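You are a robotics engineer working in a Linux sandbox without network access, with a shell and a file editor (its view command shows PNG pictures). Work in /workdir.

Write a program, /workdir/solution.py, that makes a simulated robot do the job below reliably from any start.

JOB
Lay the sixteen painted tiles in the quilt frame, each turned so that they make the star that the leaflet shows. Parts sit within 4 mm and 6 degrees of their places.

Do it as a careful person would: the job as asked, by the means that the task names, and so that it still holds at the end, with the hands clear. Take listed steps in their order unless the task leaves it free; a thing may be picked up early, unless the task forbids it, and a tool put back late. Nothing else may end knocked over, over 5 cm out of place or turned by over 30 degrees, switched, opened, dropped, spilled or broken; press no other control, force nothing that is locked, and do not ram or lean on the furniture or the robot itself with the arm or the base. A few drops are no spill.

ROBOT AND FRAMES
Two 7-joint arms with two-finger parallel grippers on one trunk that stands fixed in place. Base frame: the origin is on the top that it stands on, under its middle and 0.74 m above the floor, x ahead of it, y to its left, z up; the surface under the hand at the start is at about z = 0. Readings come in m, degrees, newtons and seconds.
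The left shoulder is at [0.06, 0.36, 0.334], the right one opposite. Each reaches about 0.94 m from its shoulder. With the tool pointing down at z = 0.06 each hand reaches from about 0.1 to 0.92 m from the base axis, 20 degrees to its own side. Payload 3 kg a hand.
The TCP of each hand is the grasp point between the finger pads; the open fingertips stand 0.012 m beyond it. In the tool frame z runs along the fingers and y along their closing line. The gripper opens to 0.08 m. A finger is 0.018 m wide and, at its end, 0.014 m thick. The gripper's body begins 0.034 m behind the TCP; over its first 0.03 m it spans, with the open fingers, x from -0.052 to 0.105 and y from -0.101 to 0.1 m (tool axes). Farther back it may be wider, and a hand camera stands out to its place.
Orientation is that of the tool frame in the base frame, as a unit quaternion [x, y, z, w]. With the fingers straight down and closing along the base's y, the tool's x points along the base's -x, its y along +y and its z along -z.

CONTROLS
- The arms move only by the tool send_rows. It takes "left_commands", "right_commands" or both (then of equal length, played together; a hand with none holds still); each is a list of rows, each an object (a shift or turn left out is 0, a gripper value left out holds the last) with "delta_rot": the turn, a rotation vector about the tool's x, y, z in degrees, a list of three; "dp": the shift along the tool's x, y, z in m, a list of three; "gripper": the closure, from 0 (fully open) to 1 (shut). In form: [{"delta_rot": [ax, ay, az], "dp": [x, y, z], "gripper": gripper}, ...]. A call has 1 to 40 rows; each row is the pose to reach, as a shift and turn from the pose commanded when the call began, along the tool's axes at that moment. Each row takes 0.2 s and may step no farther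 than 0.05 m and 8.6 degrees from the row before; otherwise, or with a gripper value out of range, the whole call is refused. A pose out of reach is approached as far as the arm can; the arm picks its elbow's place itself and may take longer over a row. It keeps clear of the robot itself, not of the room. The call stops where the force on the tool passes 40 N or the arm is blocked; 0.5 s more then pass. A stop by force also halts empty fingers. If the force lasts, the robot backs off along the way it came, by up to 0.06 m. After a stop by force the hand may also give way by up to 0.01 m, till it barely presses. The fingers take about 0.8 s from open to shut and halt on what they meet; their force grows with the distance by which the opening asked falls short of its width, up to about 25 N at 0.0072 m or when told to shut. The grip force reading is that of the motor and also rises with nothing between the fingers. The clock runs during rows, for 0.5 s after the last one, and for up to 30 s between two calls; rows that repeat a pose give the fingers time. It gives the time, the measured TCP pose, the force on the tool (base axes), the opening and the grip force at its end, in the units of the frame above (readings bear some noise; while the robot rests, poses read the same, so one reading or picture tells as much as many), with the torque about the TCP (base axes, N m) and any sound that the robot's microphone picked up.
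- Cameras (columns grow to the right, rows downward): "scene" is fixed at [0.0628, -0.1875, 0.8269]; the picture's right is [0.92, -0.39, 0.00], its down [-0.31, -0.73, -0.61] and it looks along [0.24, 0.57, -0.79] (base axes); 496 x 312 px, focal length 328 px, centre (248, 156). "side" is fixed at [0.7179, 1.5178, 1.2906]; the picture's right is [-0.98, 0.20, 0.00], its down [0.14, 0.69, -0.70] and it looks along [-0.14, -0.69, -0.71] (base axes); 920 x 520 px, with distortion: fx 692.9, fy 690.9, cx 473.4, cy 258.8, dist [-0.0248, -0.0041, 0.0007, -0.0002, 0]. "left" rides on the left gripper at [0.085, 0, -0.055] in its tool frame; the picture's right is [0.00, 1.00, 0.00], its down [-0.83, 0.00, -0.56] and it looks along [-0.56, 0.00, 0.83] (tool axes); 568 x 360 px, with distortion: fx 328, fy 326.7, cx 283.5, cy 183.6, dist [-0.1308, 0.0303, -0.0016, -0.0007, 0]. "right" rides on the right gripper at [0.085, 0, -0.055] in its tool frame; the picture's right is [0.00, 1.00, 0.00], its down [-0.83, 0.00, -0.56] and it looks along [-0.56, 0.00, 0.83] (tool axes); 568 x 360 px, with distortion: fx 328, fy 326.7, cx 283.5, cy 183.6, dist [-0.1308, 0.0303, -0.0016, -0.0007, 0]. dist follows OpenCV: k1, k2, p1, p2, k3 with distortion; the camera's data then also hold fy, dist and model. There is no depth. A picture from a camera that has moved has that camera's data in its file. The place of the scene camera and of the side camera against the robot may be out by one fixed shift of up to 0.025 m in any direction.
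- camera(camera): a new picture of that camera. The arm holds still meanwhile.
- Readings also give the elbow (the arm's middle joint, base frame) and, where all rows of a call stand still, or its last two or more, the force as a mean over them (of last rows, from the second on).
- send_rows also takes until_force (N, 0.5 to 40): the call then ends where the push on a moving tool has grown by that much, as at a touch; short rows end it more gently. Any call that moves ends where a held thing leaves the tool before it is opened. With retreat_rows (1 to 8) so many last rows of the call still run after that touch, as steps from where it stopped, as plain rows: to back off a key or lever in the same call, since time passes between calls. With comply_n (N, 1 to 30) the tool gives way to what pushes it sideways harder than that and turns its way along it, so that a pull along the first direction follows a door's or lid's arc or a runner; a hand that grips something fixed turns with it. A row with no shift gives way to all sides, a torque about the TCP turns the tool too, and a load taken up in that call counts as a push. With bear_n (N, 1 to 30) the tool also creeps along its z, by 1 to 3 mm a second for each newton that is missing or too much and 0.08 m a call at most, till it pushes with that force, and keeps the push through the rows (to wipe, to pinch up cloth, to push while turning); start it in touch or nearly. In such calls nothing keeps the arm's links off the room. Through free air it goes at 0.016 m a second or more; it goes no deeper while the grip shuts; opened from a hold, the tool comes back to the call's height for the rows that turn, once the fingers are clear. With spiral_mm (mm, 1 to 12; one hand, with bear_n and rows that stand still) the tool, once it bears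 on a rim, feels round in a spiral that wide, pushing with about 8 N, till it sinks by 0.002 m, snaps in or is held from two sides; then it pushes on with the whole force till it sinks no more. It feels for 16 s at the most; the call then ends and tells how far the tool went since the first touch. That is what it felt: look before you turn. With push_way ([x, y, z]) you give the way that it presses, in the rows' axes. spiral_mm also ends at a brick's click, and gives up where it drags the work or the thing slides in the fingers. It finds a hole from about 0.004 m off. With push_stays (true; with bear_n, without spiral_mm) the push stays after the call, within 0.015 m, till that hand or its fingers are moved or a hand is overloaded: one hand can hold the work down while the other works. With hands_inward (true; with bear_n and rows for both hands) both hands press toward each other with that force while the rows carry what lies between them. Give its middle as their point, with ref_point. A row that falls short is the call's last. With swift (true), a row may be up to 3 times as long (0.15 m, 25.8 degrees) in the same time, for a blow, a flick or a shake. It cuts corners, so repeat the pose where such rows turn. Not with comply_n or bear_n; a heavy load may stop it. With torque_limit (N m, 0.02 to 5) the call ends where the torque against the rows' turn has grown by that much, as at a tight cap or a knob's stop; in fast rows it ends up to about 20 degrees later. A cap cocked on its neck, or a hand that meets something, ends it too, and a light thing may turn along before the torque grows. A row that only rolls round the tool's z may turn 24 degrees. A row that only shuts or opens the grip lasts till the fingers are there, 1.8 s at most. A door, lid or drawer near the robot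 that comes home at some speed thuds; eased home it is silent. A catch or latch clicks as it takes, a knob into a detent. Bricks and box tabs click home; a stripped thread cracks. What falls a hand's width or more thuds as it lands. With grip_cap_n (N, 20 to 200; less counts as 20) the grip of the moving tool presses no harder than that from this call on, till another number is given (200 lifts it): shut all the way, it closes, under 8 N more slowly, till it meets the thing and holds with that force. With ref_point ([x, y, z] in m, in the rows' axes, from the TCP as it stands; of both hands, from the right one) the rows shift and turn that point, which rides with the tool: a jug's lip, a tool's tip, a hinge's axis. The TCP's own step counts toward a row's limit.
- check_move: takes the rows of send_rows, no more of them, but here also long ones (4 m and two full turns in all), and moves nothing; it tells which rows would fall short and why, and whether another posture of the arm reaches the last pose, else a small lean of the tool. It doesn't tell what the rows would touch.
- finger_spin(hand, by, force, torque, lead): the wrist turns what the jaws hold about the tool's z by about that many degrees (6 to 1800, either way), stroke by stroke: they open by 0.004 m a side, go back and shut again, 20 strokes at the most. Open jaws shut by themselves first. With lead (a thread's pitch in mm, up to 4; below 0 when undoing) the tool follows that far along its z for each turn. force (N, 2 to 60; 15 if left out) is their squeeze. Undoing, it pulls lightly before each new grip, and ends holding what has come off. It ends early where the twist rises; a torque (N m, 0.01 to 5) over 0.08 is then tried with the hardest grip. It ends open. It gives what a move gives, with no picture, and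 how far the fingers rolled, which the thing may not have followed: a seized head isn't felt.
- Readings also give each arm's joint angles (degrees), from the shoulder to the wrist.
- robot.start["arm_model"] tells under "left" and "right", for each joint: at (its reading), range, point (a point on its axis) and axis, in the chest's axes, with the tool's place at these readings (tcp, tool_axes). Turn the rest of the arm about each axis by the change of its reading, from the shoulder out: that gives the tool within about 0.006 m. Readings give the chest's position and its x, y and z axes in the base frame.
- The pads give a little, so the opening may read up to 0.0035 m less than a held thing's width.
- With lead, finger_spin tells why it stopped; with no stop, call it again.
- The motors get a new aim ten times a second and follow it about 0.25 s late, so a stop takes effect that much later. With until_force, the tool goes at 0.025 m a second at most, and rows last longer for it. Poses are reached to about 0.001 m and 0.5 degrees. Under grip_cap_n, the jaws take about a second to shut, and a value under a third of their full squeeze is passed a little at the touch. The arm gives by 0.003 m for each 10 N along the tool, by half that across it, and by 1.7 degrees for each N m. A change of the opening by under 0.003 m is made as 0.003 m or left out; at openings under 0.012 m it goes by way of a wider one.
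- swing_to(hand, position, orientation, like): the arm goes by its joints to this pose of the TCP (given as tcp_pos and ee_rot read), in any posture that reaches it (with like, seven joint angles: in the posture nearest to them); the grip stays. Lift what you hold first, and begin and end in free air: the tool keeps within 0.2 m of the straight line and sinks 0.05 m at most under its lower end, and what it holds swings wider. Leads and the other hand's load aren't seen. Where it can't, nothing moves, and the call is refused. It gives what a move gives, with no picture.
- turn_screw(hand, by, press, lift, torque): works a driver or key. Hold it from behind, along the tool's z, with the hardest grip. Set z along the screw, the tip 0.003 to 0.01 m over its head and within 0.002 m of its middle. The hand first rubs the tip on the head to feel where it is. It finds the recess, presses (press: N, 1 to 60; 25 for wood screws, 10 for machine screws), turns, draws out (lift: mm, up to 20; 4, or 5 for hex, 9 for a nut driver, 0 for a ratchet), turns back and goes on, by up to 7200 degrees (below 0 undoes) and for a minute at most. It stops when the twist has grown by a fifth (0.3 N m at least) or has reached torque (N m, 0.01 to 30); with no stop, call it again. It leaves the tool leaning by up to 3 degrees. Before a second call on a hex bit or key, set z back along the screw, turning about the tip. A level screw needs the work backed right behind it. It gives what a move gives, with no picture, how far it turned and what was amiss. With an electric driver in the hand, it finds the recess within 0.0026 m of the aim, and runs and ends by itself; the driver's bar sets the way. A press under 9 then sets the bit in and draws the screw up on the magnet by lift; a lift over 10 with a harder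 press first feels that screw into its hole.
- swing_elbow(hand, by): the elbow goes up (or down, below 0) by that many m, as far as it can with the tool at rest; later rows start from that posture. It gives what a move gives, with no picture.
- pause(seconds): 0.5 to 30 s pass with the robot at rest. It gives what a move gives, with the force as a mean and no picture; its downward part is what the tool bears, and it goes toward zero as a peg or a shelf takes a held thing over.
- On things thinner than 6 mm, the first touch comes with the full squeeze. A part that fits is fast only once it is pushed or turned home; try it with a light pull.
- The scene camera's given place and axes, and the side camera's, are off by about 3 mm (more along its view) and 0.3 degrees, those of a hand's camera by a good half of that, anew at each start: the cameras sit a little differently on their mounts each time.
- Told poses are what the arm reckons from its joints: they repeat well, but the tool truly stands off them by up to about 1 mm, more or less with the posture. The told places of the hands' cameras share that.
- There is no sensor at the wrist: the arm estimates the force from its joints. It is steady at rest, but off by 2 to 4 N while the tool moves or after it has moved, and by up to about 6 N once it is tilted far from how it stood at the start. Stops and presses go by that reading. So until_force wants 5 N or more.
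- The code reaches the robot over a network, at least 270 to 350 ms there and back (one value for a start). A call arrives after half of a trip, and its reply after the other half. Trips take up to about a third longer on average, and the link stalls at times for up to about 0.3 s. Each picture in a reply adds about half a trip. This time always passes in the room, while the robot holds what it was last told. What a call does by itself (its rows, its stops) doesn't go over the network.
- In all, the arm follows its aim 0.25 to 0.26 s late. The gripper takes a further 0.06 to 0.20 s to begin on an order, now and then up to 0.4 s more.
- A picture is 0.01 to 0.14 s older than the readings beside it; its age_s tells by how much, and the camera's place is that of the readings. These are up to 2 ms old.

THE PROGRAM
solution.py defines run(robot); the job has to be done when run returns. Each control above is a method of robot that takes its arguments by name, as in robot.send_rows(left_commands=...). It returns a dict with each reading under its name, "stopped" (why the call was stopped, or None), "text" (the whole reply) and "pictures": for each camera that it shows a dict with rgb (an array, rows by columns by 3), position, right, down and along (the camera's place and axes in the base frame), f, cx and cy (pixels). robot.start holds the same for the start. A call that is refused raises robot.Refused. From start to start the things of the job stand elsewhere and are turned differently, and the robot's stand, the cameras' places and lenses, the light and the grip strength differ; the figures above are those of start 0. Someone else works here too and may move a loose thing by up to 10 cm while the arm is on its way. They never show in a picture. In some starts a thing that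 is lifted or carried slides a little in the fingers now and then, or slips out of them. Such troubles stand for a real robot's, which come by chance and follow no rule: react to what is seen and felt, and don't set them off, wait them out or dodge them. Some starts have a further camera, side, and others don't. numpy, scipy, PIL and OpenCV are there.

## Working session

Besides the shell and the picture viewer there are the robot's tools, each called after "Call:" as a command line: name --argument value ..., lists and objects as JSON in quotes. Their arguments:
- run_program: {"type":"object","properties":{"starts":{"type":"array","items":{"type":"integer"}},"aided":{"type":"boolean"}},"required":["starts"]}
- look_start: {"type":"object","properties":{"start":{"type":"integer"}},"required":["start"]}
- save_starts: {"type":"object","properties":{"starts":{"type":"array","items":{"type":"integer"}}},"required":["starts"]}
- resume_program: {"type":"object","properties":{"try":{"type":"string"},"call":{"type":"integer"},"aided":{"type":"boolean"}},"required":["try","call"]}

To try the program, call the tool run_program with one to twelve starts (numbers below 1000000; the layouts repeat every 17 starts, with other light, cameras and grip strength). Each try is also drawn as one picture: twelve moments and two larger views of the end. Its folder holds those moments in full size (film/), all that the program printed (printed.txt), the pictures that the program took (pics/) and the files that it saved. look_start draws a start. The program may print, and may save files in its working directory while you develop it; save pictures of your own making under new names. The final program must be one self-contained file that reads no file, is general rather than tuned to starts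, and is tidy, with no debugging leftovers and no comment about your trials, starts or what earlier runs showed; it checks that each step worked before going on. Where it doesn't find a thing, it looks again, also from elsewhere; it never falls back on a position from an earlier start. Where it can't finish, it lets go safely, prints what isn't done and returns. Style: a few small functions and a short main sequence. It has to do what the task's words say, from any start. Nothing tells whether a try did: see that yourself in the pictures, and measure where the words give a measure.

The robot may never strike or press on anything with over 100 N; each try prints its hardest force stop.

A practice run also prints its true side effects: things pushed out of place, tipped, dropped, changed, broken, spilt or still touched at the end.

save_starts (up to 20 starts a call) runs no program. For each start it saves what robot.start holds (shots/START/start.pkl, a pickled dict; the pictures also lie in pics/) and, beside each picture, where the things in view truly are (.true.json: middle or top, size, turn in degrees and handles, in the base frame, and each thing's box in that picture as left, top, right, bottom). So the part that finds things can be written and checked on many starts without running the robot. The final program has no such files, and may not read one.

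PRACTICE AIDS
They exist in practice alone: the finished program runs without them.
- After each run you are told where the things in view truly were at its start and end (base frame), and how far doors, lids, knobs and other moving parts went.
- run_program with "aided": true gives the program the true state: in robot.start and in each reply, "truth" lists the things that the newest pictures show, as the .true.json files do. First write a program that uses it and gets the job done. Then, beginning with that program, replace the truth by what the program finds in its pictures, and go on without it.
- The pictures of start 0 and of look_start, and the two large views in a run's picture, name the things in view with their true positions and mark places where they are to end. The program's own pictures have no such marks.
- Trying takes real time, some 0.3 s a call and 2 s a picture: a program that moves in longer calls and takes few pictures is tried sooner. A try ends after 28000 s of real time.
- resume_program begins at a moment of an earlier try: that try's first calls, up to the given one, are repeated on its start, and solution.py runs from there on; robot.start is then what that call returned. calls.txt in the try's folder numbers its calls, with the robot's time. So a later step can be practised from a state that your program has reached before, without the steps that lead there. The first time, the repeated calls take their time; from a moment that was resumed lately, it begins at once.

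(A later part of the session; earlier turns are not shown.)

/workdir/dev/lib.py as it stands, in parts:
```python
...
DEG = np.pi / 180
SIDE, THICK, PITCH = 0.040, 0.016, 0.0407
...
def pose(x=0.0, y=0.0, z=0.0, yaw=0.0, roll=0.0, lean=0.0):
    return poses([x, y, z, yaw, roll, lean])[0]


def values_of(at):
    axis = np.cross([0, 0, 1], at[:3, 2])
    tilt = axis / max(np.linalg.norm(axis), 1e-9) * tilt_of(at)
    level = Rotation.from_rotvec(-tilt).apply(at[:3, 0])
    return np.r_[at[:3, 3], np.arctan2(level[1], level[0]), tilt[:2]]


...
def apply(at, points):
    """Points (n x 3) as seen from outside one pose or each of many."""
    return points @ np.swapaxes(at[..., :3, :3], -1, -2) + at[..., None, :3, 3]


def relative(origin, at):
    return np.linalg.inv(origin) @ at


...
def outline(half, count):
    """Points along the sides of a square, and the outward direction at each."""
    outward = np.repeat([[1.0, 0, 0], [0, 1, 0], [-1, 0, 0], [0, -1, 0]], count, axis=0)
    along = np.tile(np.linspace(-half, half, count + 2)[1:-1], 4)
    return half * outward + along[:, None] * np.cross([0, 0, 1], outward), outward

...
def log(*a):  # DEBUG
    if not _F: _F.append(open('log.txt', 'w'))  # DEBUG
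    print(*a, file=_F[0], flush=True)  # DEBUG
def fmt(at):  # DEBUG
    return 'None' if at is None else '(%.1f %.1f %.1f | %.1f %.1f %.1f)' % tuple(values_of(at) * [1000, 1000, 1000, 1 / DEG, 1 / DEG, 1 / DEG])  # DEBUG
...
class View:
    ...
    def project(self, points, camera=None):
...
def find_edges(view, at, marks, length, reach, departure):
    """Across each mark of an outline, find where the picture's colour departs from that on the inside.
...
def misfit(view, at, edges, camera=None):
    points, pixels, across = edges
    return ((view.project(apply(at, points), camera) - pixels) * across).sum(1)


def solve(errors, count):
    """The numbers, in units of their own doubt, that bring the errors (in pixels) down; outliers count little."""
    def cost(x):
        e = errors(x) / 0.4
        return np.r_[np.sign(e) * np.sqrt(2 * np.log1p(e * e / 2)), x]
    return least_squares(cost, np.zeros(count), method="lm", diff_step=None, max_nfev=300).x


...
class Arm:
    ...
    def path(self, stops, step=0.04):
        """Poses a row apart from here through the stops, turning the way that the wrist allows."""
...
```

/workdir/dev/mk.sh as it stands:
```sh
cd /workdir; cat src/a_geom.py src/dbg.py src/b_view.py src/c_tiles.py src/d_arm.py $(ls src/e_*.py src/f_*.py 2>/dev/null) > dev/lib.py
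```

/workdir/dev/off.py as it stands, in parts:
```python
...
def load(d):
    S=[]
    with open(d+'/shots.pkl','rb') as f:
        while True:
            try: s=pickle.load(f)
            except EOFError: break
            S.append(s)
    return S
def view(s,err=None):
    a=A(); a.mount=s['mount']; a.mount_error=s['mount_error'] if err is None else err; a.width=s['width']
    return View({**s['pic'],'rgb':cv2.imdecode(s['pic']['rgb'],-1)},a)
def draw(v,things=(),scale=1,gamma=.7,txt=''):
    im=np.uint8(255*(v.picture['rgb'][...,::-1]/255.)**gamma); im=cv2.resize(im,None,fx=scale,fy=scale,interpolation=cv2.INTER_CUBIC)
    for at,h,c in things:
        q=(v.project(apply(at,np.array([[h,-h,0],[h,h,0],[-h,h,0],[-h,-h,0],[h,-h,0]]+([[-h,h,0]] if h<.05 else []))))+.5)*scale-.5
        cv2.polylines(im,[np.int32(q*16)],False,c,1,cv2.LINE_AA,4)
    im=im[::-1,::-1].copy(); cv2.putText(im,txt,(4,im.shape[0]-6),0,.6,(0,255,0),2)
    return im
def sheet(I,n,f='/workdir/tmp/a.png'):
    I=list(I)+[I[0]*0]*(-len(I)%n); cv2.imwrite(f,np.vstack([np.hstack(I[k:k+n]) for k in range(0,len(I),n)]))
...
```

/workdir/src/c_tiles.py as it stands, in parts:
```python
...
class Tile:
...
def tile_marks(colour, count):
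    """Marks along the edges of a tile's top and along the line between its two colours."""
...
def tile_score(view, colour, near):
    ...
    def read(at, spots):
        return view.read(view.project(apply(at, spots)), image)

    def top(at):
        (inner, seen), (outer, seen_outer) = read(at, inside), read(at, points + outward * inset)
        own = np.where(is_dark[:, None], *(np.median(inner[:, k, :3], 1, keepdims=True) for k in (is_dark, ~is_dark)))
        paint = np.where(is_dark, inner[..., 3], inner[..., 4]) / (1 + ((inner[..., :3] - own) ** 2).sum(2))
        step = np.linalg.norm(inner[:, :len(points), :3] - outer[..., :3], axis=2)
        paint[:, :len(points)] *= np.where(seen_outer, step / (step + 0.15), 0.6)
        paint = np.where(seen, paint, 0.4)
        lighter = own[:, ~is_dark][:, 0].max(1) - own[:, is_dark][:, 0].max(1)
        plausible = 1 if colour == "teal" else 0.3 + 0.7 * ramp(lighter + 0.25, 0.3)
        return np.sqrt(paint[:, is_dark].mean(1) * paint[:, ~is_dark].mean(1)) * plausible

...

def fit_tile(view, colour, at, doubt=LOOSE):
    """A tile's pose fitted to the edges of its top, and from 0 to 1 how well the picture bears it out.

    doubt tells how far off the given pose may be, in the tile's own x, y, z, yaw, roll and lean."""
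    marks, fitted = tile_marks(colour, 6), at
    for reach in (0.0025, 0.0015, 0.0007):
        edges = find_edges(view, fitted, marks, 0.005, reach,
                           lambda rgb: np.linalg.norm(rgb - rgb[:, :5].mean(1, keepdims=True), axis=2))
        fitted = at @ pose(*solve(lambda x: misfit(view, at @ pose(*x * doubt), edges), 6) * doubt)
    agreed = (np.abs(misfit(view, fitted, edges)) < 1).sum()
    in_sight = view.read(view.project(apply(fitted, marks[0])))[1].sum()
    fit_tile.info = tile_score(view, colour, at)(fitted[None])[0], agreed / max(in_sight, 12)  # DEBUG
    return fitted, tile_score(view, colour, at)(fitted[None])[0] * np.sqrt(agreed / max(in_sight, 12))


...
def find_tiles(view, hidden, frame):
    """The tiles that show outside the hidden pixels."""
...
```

View /workdir/tmp/a.png

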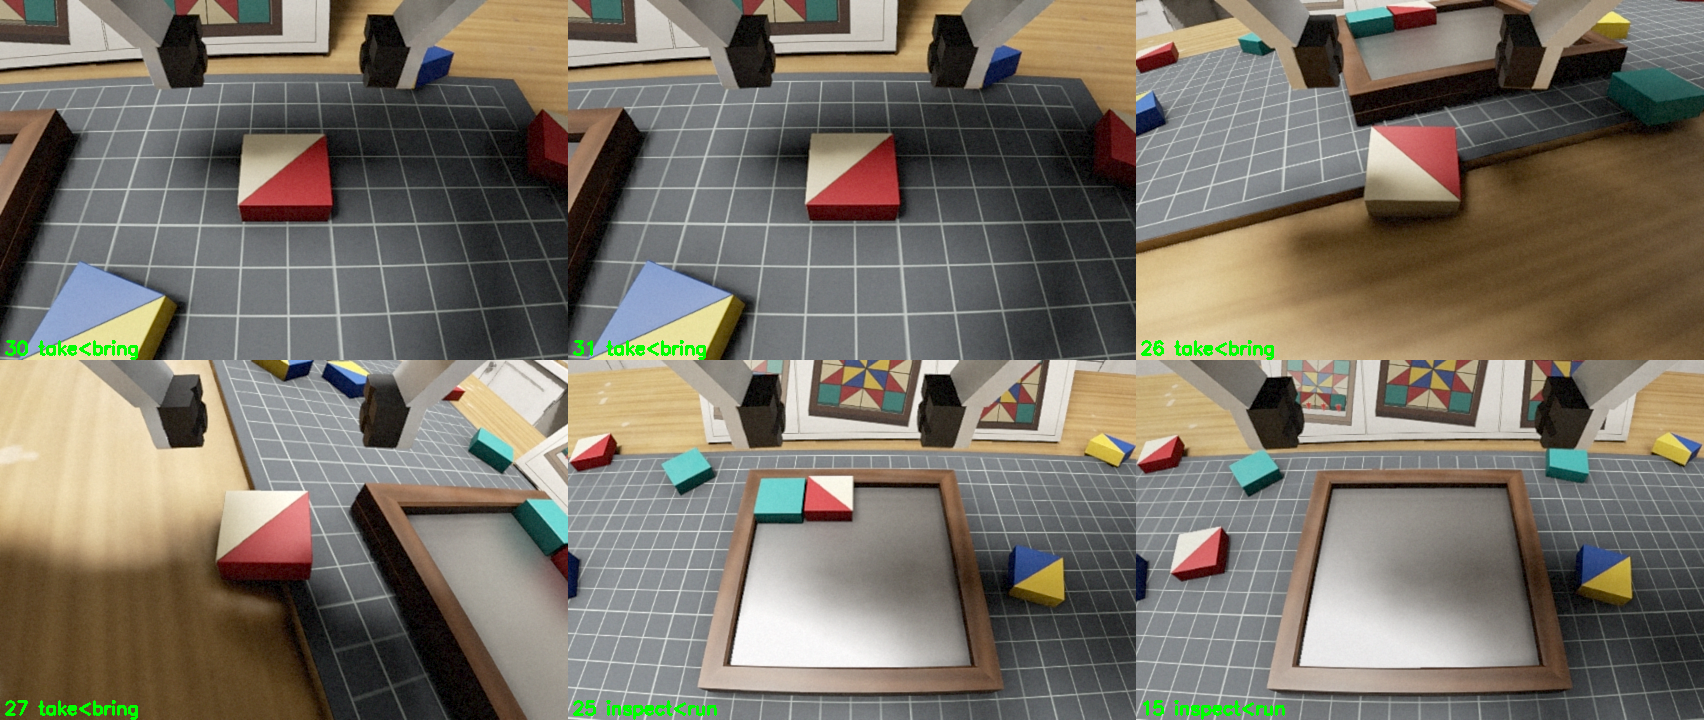

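View /workdir/runs/006_start0/film.png

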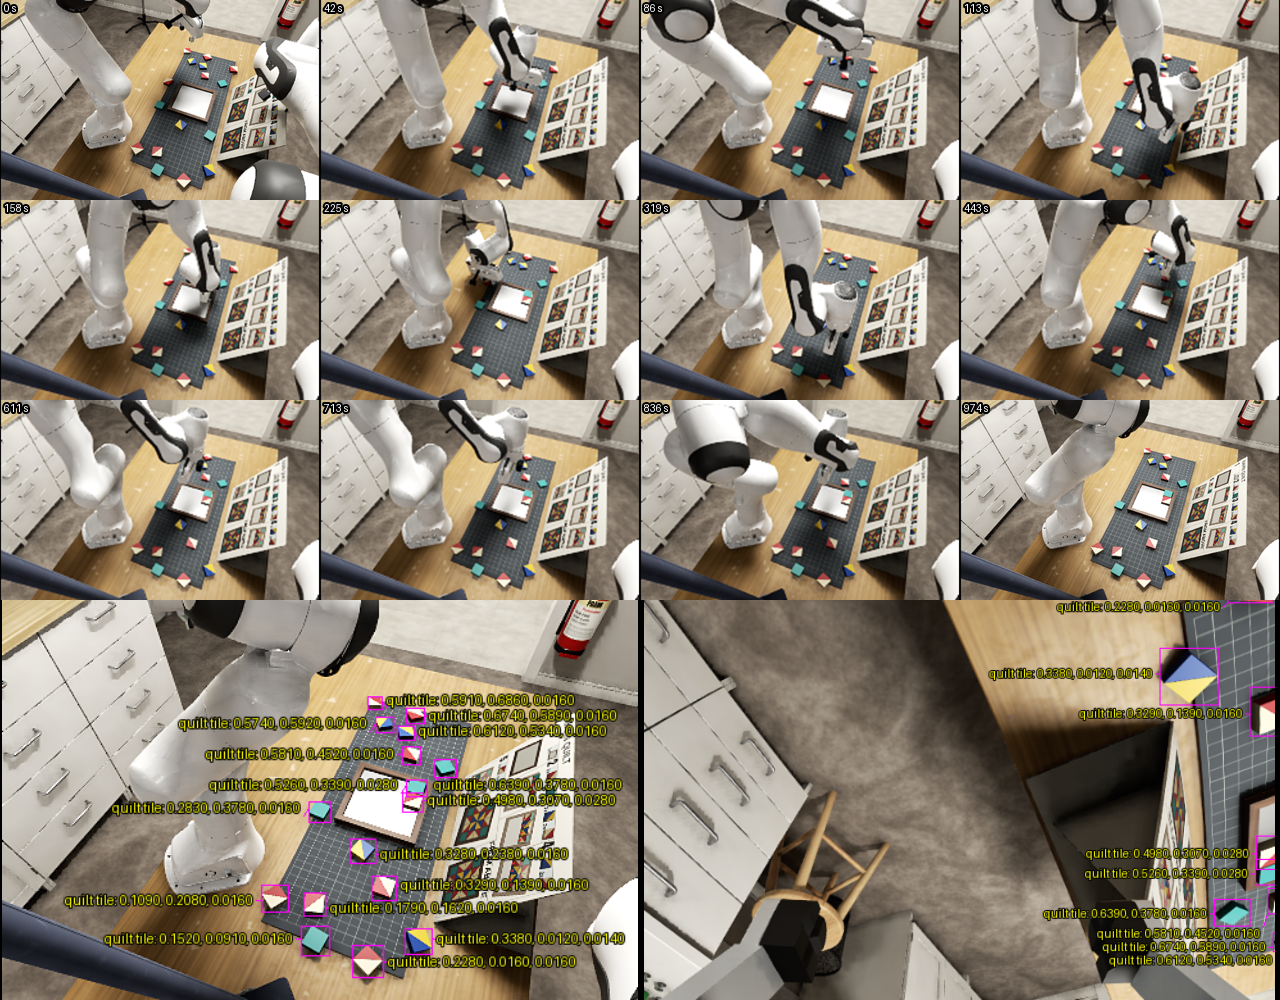

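```bash
cd /workdir; awk '/look 18 /,/look 29 /' runs/006_start0/log.txt | grep '^  go\|^  grip\|release' | sed -E 's/\[[^]]*,[^]]*,[^]]*,[^]]*,[^]]*,[^]]*,[^]]*\]//' | cut -c1-220; sed -n 60,64p runs/006_start0/calls.txt | cut -c1-400
```

```text
  go left (388.4 185.1 44.7 | -57.1 -0.1 -0.1) err [ 0.   0.  -0.4] [0.4, 0.1, 0.3]  0.0521 136.4  
  go left (388.4 185.1 29.7 | -57.1 -0.1 -0.1) err [0.1 0.3 0.2] [0.0, -0.6, 0.8]  0.0521 138.2  
  grip left 0 0.0389 [-0.4, 0.6, -0.3]
  go left (388.4 185.1 78.0 | -57.1 -0.1 -0.1) err [-0.2 -0.7  0.1] [-0.9, -0.1, 0.0]  0.0389 142.5  
  go left (526.7 337.5 78.0 | -45.0 0.1 -0.1) err [-0.4  1.1 -0.3] [-0.8, -0.7, -0.2]  0.0389 146.0  
  go left (531.6 331.0 63.2 | -44.6 13.4 12.9) err [0.1 0.3 0.5] [2.4, -0.8, 0.4]  0.0389 149.2  
  go left (524.3 339.9 66.9 | -45.2 -5.8 -6.4) err [ 0.1 -0.  -0. ] [0.2, -0.2, 0.0]  0.0389 152.7  
  go left (527.2 339.9 49.9 | -45.2 -5.8 -6.4) err [-2.5 -0.5  1.5] [-0.1, -0.2, -0.2]  0.0389 155.3 stopped in row 8 (left hand): the force on the tool changed by as much as was asked; the commanded pose now lies on the
  go left (527.2 339.9 45.4 | -45.2 -5.8 -6.4) err [-1.9 -1.   0.3] [-5.2, -2.9, 2.8]  0.0389 157.6  
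 release 0 low 0.5 (-0.5 -2.1 0.8 | 90.0 -0.1 -0.3)
  grip left 0.0445 0.0448 [-2.2, -0.2, 1.4]
  go left (525.2 339.0 78.0 | -45.1 -6.1 -6.5) err [0.9 0.7 0.2] [-1.9, -0.6, -0.2]  0.0448 161.7  
  go left (411.8 364.7 190.0 | -44.8 0.0 0.0) err [0.6 0.8 0.1] [1.1, -1.0, -0.1]  0.0448 164.8  
  grip left 0.052 0.0518 [1.1, -0.9, 0.0]
  go left (581.8 463.3 87.0 | -32.4 -0.1 -0.3) err [-1.  -0.1 -0.8] [0.6, -0.6, 0.4]  0.0518 172.1  
  go left (583.6 463.2 46.3 | -32.3 -0.3 0.4) err [ 0.  -0.   0.9] [0.5, -0.3, 0.8]  0.0518 175.6  
  go left (583.5 463.2 31.3 | -32.3 -0.3 0.4) err [ 0.2  0.2 -0.7] [-0.2, 0.2, 1.2]  0.0518 177.5  
  grip left 0 0.0389 [0.4, 0.0, 1.3]
  go left (583.5 463.2 78.0 | -32.3 -0.3 0.4) err [ 0.5 -0.3 -0.2] [-0.9, 0.0, -0.5]  0.0389 181.7  
  go left (498.0 307.6 78.0 | -134.4 0.1 0.2) err [-0.1  0.2 -0.2] [0.8, 0.0, -0.3]  0.0389 186.4  
  go left (496.7 308.4 65.7 | -134.1 1.2 -0.6) err [ 0.1 -0.4 -0.1] [0.3, 0.8, 0.5]  0.0389 188.7  
  go left (496.9 308.8 66.2 | -134.6 1.5 -0.3) err [0.4 0.1 0.6] [-0.2, 0.0, 0.7]  0.0389 190.8  
  go left (499.8 308.8 49.2 | -134.6 1.5 -0.3) err [-0.8  0.4 -0.6] [-0.5, 1.1, 0.1]  0.0389 193.9  
  go left (499.8 308.8 44.7 | -134.6 1.5 -0.3) err [-0.8  0.6  1.4] [-4.2, 1.9, 3.0]  0.0389 196.0  
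 release 1 low 0.5 (-0.1 1.0 1.9 | 0.1 -0.1 -0.3)
  grip left 0.0445 0.0448 [0.9, 0.4, 0.2]
  go left (499.0 309.4 78.0 | -134.5 1.6 -0.6) err [ 1.2 -1.1 -0.9] [0.0, -0.2, 0.4]  0.0448 200.0  
  go left (411.6 364.5 190.0 | -44.7 0.0 0.0) err [ 0.2  0.3 -0.4] [0.1, 0.7, -0.3]  0.0448 204.5  
  grip left 0.052 0.0518 [0.1, 0.6, -0.2]
  go left (372.6 511.5 79.0 | -61.6 -11.5 -11.1) err [-1.   0.4 -0.4] [-0.7, -1.1, 0.6]  0.0518 212.4  
  go left (375.9 509.9 81.8 | 28.6 -12.4 -13.0) err [ 0.4 -0.4  0.1] [-1.0, 0.2, -0.6]  0.0518 218.9  
  go left (381.0 506.0 42.2 | 27.7 -13.3 -13.0) err [-0.3 -0.3 -0.1] [-2.3, -0.4, 0.3]  0.0518 223.3  
  go left (384.3 502.6 28.0 | 27.7 -13.3 -13.0) err [0.1 0.5 0.3] [-1.3, 0.9, 1.0]  0.0518 225.2  
  grip left 0 0.0389 [-1.1, 0.9, 1.0]
  go left (384.3 502.6 78.0 | 27.7 -13.3 -13.0) err [ 0.1 -0.3  0.4] [-1.2, 0.9, -0.4]  0.0389 229.5  
  go left (469.8 278.7 78.0 | -44.7 -0.2 0.0) err [0.  0.1 0.6] [-0.2, 1.0, -0.5]  0.0389 234.2  
  go left (328.9 138.4 42.9 | -44.7 -0.2 0.0) err [ 0.2  0.2 -0.5] [0.1, 0.6, 0.1]  0.0389 239.2  
  go left (328.9 138.4 30.9 | -44.7 -0.2 0.0) err [ 0.  -0.6  0.8] [-0.5, 0.8, 0.2]  0.0389 241.1  
  grip left 0.052 0.0521 [-0.5, 0.7, 0.5]
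  go left (328.9 138.5 85.9 | -44.7 -0.2 0.0) err [ 0.1  0.5 -0.2] [0.0, 0.1, 0.5]  0.0521 244.1  
  go left (411.8 364.2 190.0 | -44.7 0.0 0.0) err [-0.7  0.2 -0.6] [0.0, 0.4, 0.9]  0.0521 247.7  
60 115.9 s send_rows
61 117.8 s send_rows
62 119.4 s send_rows
63 120.9 s send_rows
64 122.6 s send_rows
```

```bash
cd /workdir; cat >> src/c_tiles.py <<'E'


def fit_held(view, colour, held):
    """The pose in the hand of the tile between the fingers, and the share of its edges that bear it out.

    The crease between its top and the side that faces the camera hardly shows, so that side's outline is used."""
    turn = pose(yaw=round(values_of(held)[3] / (90 * DEG)) * 90 * DEG)
    flank = turn.T @ pose(-SIDE / 2, 0, -THICK / 2, lean=-90 * DEG)
    (points, outward), (rim, way) = tile_marks(colour, 6), outline(SIDE / 2, 5)
    on_top, on_flank = apply(turn, outward)[:, 0] > -0.9, way[:, 0] < 0.9
    faces = [(np.eye(4), (points[on_top], outward[on_top])),
             (flank, (rim[on_flank] * [THICK / SIDE, 1, 1], way[on_flank]))]
    doubt = np.array([0.003, 0.001, 0.002, 1 * DEG, 1 * DEG, 3 * DEG])

    def fit(start):
        def shifted(x):
            return view.hand @ start @ turn.T @ pose(*x * doubt) @ turn

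        def errors(x):
            return np.concatenate([misfit(view, shifted(x) @ face, e) for (face, _), e in zip(faces, edges)])
        best = np.zeros(6)
        for reach in (0.002, 0.001, 0.0004):
            edges = [find_edges(view, shifted(best) @ face, marks, 0.003, reach, off_inside) for face, marks in faces]
            best = solve(errors, 6)
        in_sight = sum(view.read(view.project(apply(shifted(best) @ face, marks[0])))[1].sum() for face, marks in faces)
        fit_held.info = edges, errors(best)  # DEBUG
        return relative(view.hand, shifted(best)), (np.abs(errors(best)) < 1).sum() / max(in_sight, 15)
    return fit(held)
E
python3 - <<'E'
import re
p='/workdir/src/c_tiles.py'; s=open(p).read()
s=s.replace('''        edges = find_edges(view, fitted, marks, 0.005, reach,
                           lambda rgb: np.linalg.norm(rgb - rgb[:, :5].mean(1, keepdims=True), axis=2))''','''        edges = find_edges(view, fitted, marks, 0.005, reach, off_inside)''')
s=s.replace('''def fit_tile(view''','''def off_inside(rgb):
    return np.linalg.norm(rgb - rgb[:, :5].mean(1, keepdims=True), axis=2)


def fit_tile(view''')
s=s.replace('''        lighter = own[:, ~is_dark][:, 0].max(1) - own[:, is_dark][:, 0].max(1)
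''','''        lighter = np.median((outer[..., :3].max(2) - inner[:, :len(points), :3].max(2))[:, -6:], 1)
''')
open(p,'w').write(s)
E
sh dev/mk.sh; cat > tmp/h.py <<'E'
import sys; sys.path.insert(0,'dev')
from off import *
import re
d='runs/006_start0'; S=load(d); L=open(d+'/log.txt').read().split('\n'); I=[]
for n,l in enumerate(L):
    if l.startswith('PLACE'): colour=l.split()[2]
    m=re.match(r'  look (\d+) lay',l)
    if m:
        k=int(m[1]); yaw=float(L[n+1].split('was')[1].split('|')[1].split()[0]); v=view(S[k])
        h,s=fit_held(v,colour,pose(0,0,-.0065,round(yaw/90)*90*DEG)); print(k,colour,fmt(h),'%.2f'%s,L[n+1].split('was')[1],np.round(np.abs(lib.fit_held.info[1]).mean(),2))
        if len(I)<8 and k not in (20,):
            im=draw(v,[(v.hand@h,.02,(0,255,0))],3)[::-1,::-1].copy()
            for e in lib.fit_held.info[0]:
                for q in e[1]: cv2.circle(im,tuple(np.int32((q+.5)*3)),2,(255,0,255),-1)
            I.append(im[::-1,::-1][50:450,620:1080])
sheet(I,4)
for k in (30,31,34,40):
    v=view(S[k]); print(k,[(t.colour,fmt(t.at),round(t.sure,2)) for t in find_tiles(v,np.zeros(v.open.shape,bool),pose(.44,.337,.03,-45*DEG))])
E
python3 tmp/h.py
```

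```text
19 teal (-0.1 -1.2 -6.1 | 90.2 0.0 2.0) 1.00  (0.3 -0.5 -6.8 | 90.3 -0.1 0.0) 0.52 0.09
20 teal (0.1 -1.3 -6.2 | 90.0 -0.2 -1.1) 0.71  (-7.6 -1.4 -8.0 | 89.8 -0.5 -18.6) 0.39 0.09
23 red (1.2 -1.4 -7.0 | -179.7 0.7 -0.1) 1.00  (-0.1 -0.3 -5.9 | 179.7 0.2 0.1) 0.45 0.11
24 red (1.2 -1.4 -7.1 | -179.6 0.7 0.2) 1.00  (1.7 -0.9 -7.7 | 179.4 0.4 -1.3) 0.41 0.19
28 red (0.5 -1.5 -6.2 | -179.6 1.5 0.5) 1.00  (-0.3 -0.3 -6.9 | -180.0 0.1 0.1) 0.25 0.18
64 red (0.8 -1.4 -7.1 | -179.4 0.5 0.7) 1.00  (0.2 -0.3 -6.9 | -179.9 -0.2 0.1) 0.21 0.16
67 red (1.7 -1.4 -6.9 | -179.5 0.7 0.4) 1.00  (0.6 0.3 -6.3 | -180.0 -0.1 0.2) 0.33 0.17
70 red (0.2 -1.4 -6.9 | -179.4 0.6 0.5) 1.00  (-0.5 -0.6 -6.0 | 179.8 0.0 0.1) 0.19 0.12
73 red (1.0 -1.4 -7.4 | -179.4 0.8 0.5) 1.00  (0.4 -0.3 -6.7 | -179.7 0.0 0.0) 0.34 0.1
76 red (0.9 -1.4 -7.2 | -179.7 1.0 0.4) 1.00  (0.1 0.5 -6.6 | -179.8 0.4 -0.2) 0.34 0.18
79 red (0.7 -1.4 -7.5 | -179.2 1.1 0.5) 1.00  (0.0 0.4 -6.9 | -179.8 0.2 0.1) 0.36 0.14
82 red (1.0 -1.4 -7.3 | -179.4 0.4 0.5) 1.00  (0.5 0.4 -6.7 | -180.0 -0.1 -0.0) 0.26 0.18
85 red (1.2 -1.4 -7.1 | -179.5 0.4 0.8) 1.00  (0.3 0.1 -6.7 | 179.9 0.1 0.3) 0.31 0.2
88 red (0.9 -1.4 -6.9 | -179.5 0.8 0.6) 1.00  (0.1 0.4 -6.4 | 179.9 0.3 0.2) 0.33 0.18
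91 red (1.0 -1.4 -7.8 | -179.4 0.8 0.7) 1.00  (0.4 0.4 -7.1 | 179.8 0.2 0.3) 0.35 0.17
94 red (0.6 -1.4 -7.0 | -179.4 0.7 1.2) 1.00  (-0.1 0.2 -6.2 | -179.8 -0.0 0.4) 0.37 0.15
97 red (0.7 -1.4 -7.4 | -179.6 0.2 -0.2) 1.00  (0.3 0.2 -7.1 | -180.0 -0.0 0.1) 0.36 0.2
100 red (1.2 -1.4 -7.2 | -179.4 1.1 0.7) 1.00  (0.8 0.6 -6.7 | 179.9 0.3 -0.0) 0.30 0.13
103 red (0.3 -1.3 -7.4 | -179.3 0.9 0.5) 1.00  (-0.3 0.0 -6.6 | 179.8 0.2 -0.0) 0.36 0.16
106 red (0.9 -1.4 -7.3 | -179.4 1.0 0.6) 1.00  (0.5 0.6 -6.6 | -179.8 0.1 0.3) 0.30 0.13
114 red (0.5 -1.3 -8.2 | -179.2 0.8 0.6) 1.00  (-0.0 0.0 -6.2 | 179.8 -0.0 -0.1) 0.30 0.15
30 [('red', '(329.1 138.1 24.2 | 135.0 0.1 0.3)', np.float64(0.78))]
31 [('red', '(329.0 138.2 24.2 | 135.0 0.2 0.2)', np.float64(0.77))]
34 [('red', '(328.8 138.1 24.3 | 134.8 -0.1 0.5)', np.float64(0.77))]
40 [('red', '(329.1 138.0 24.2 | 134.9 -0.0 0.3)', np.float64(0.77))]
```

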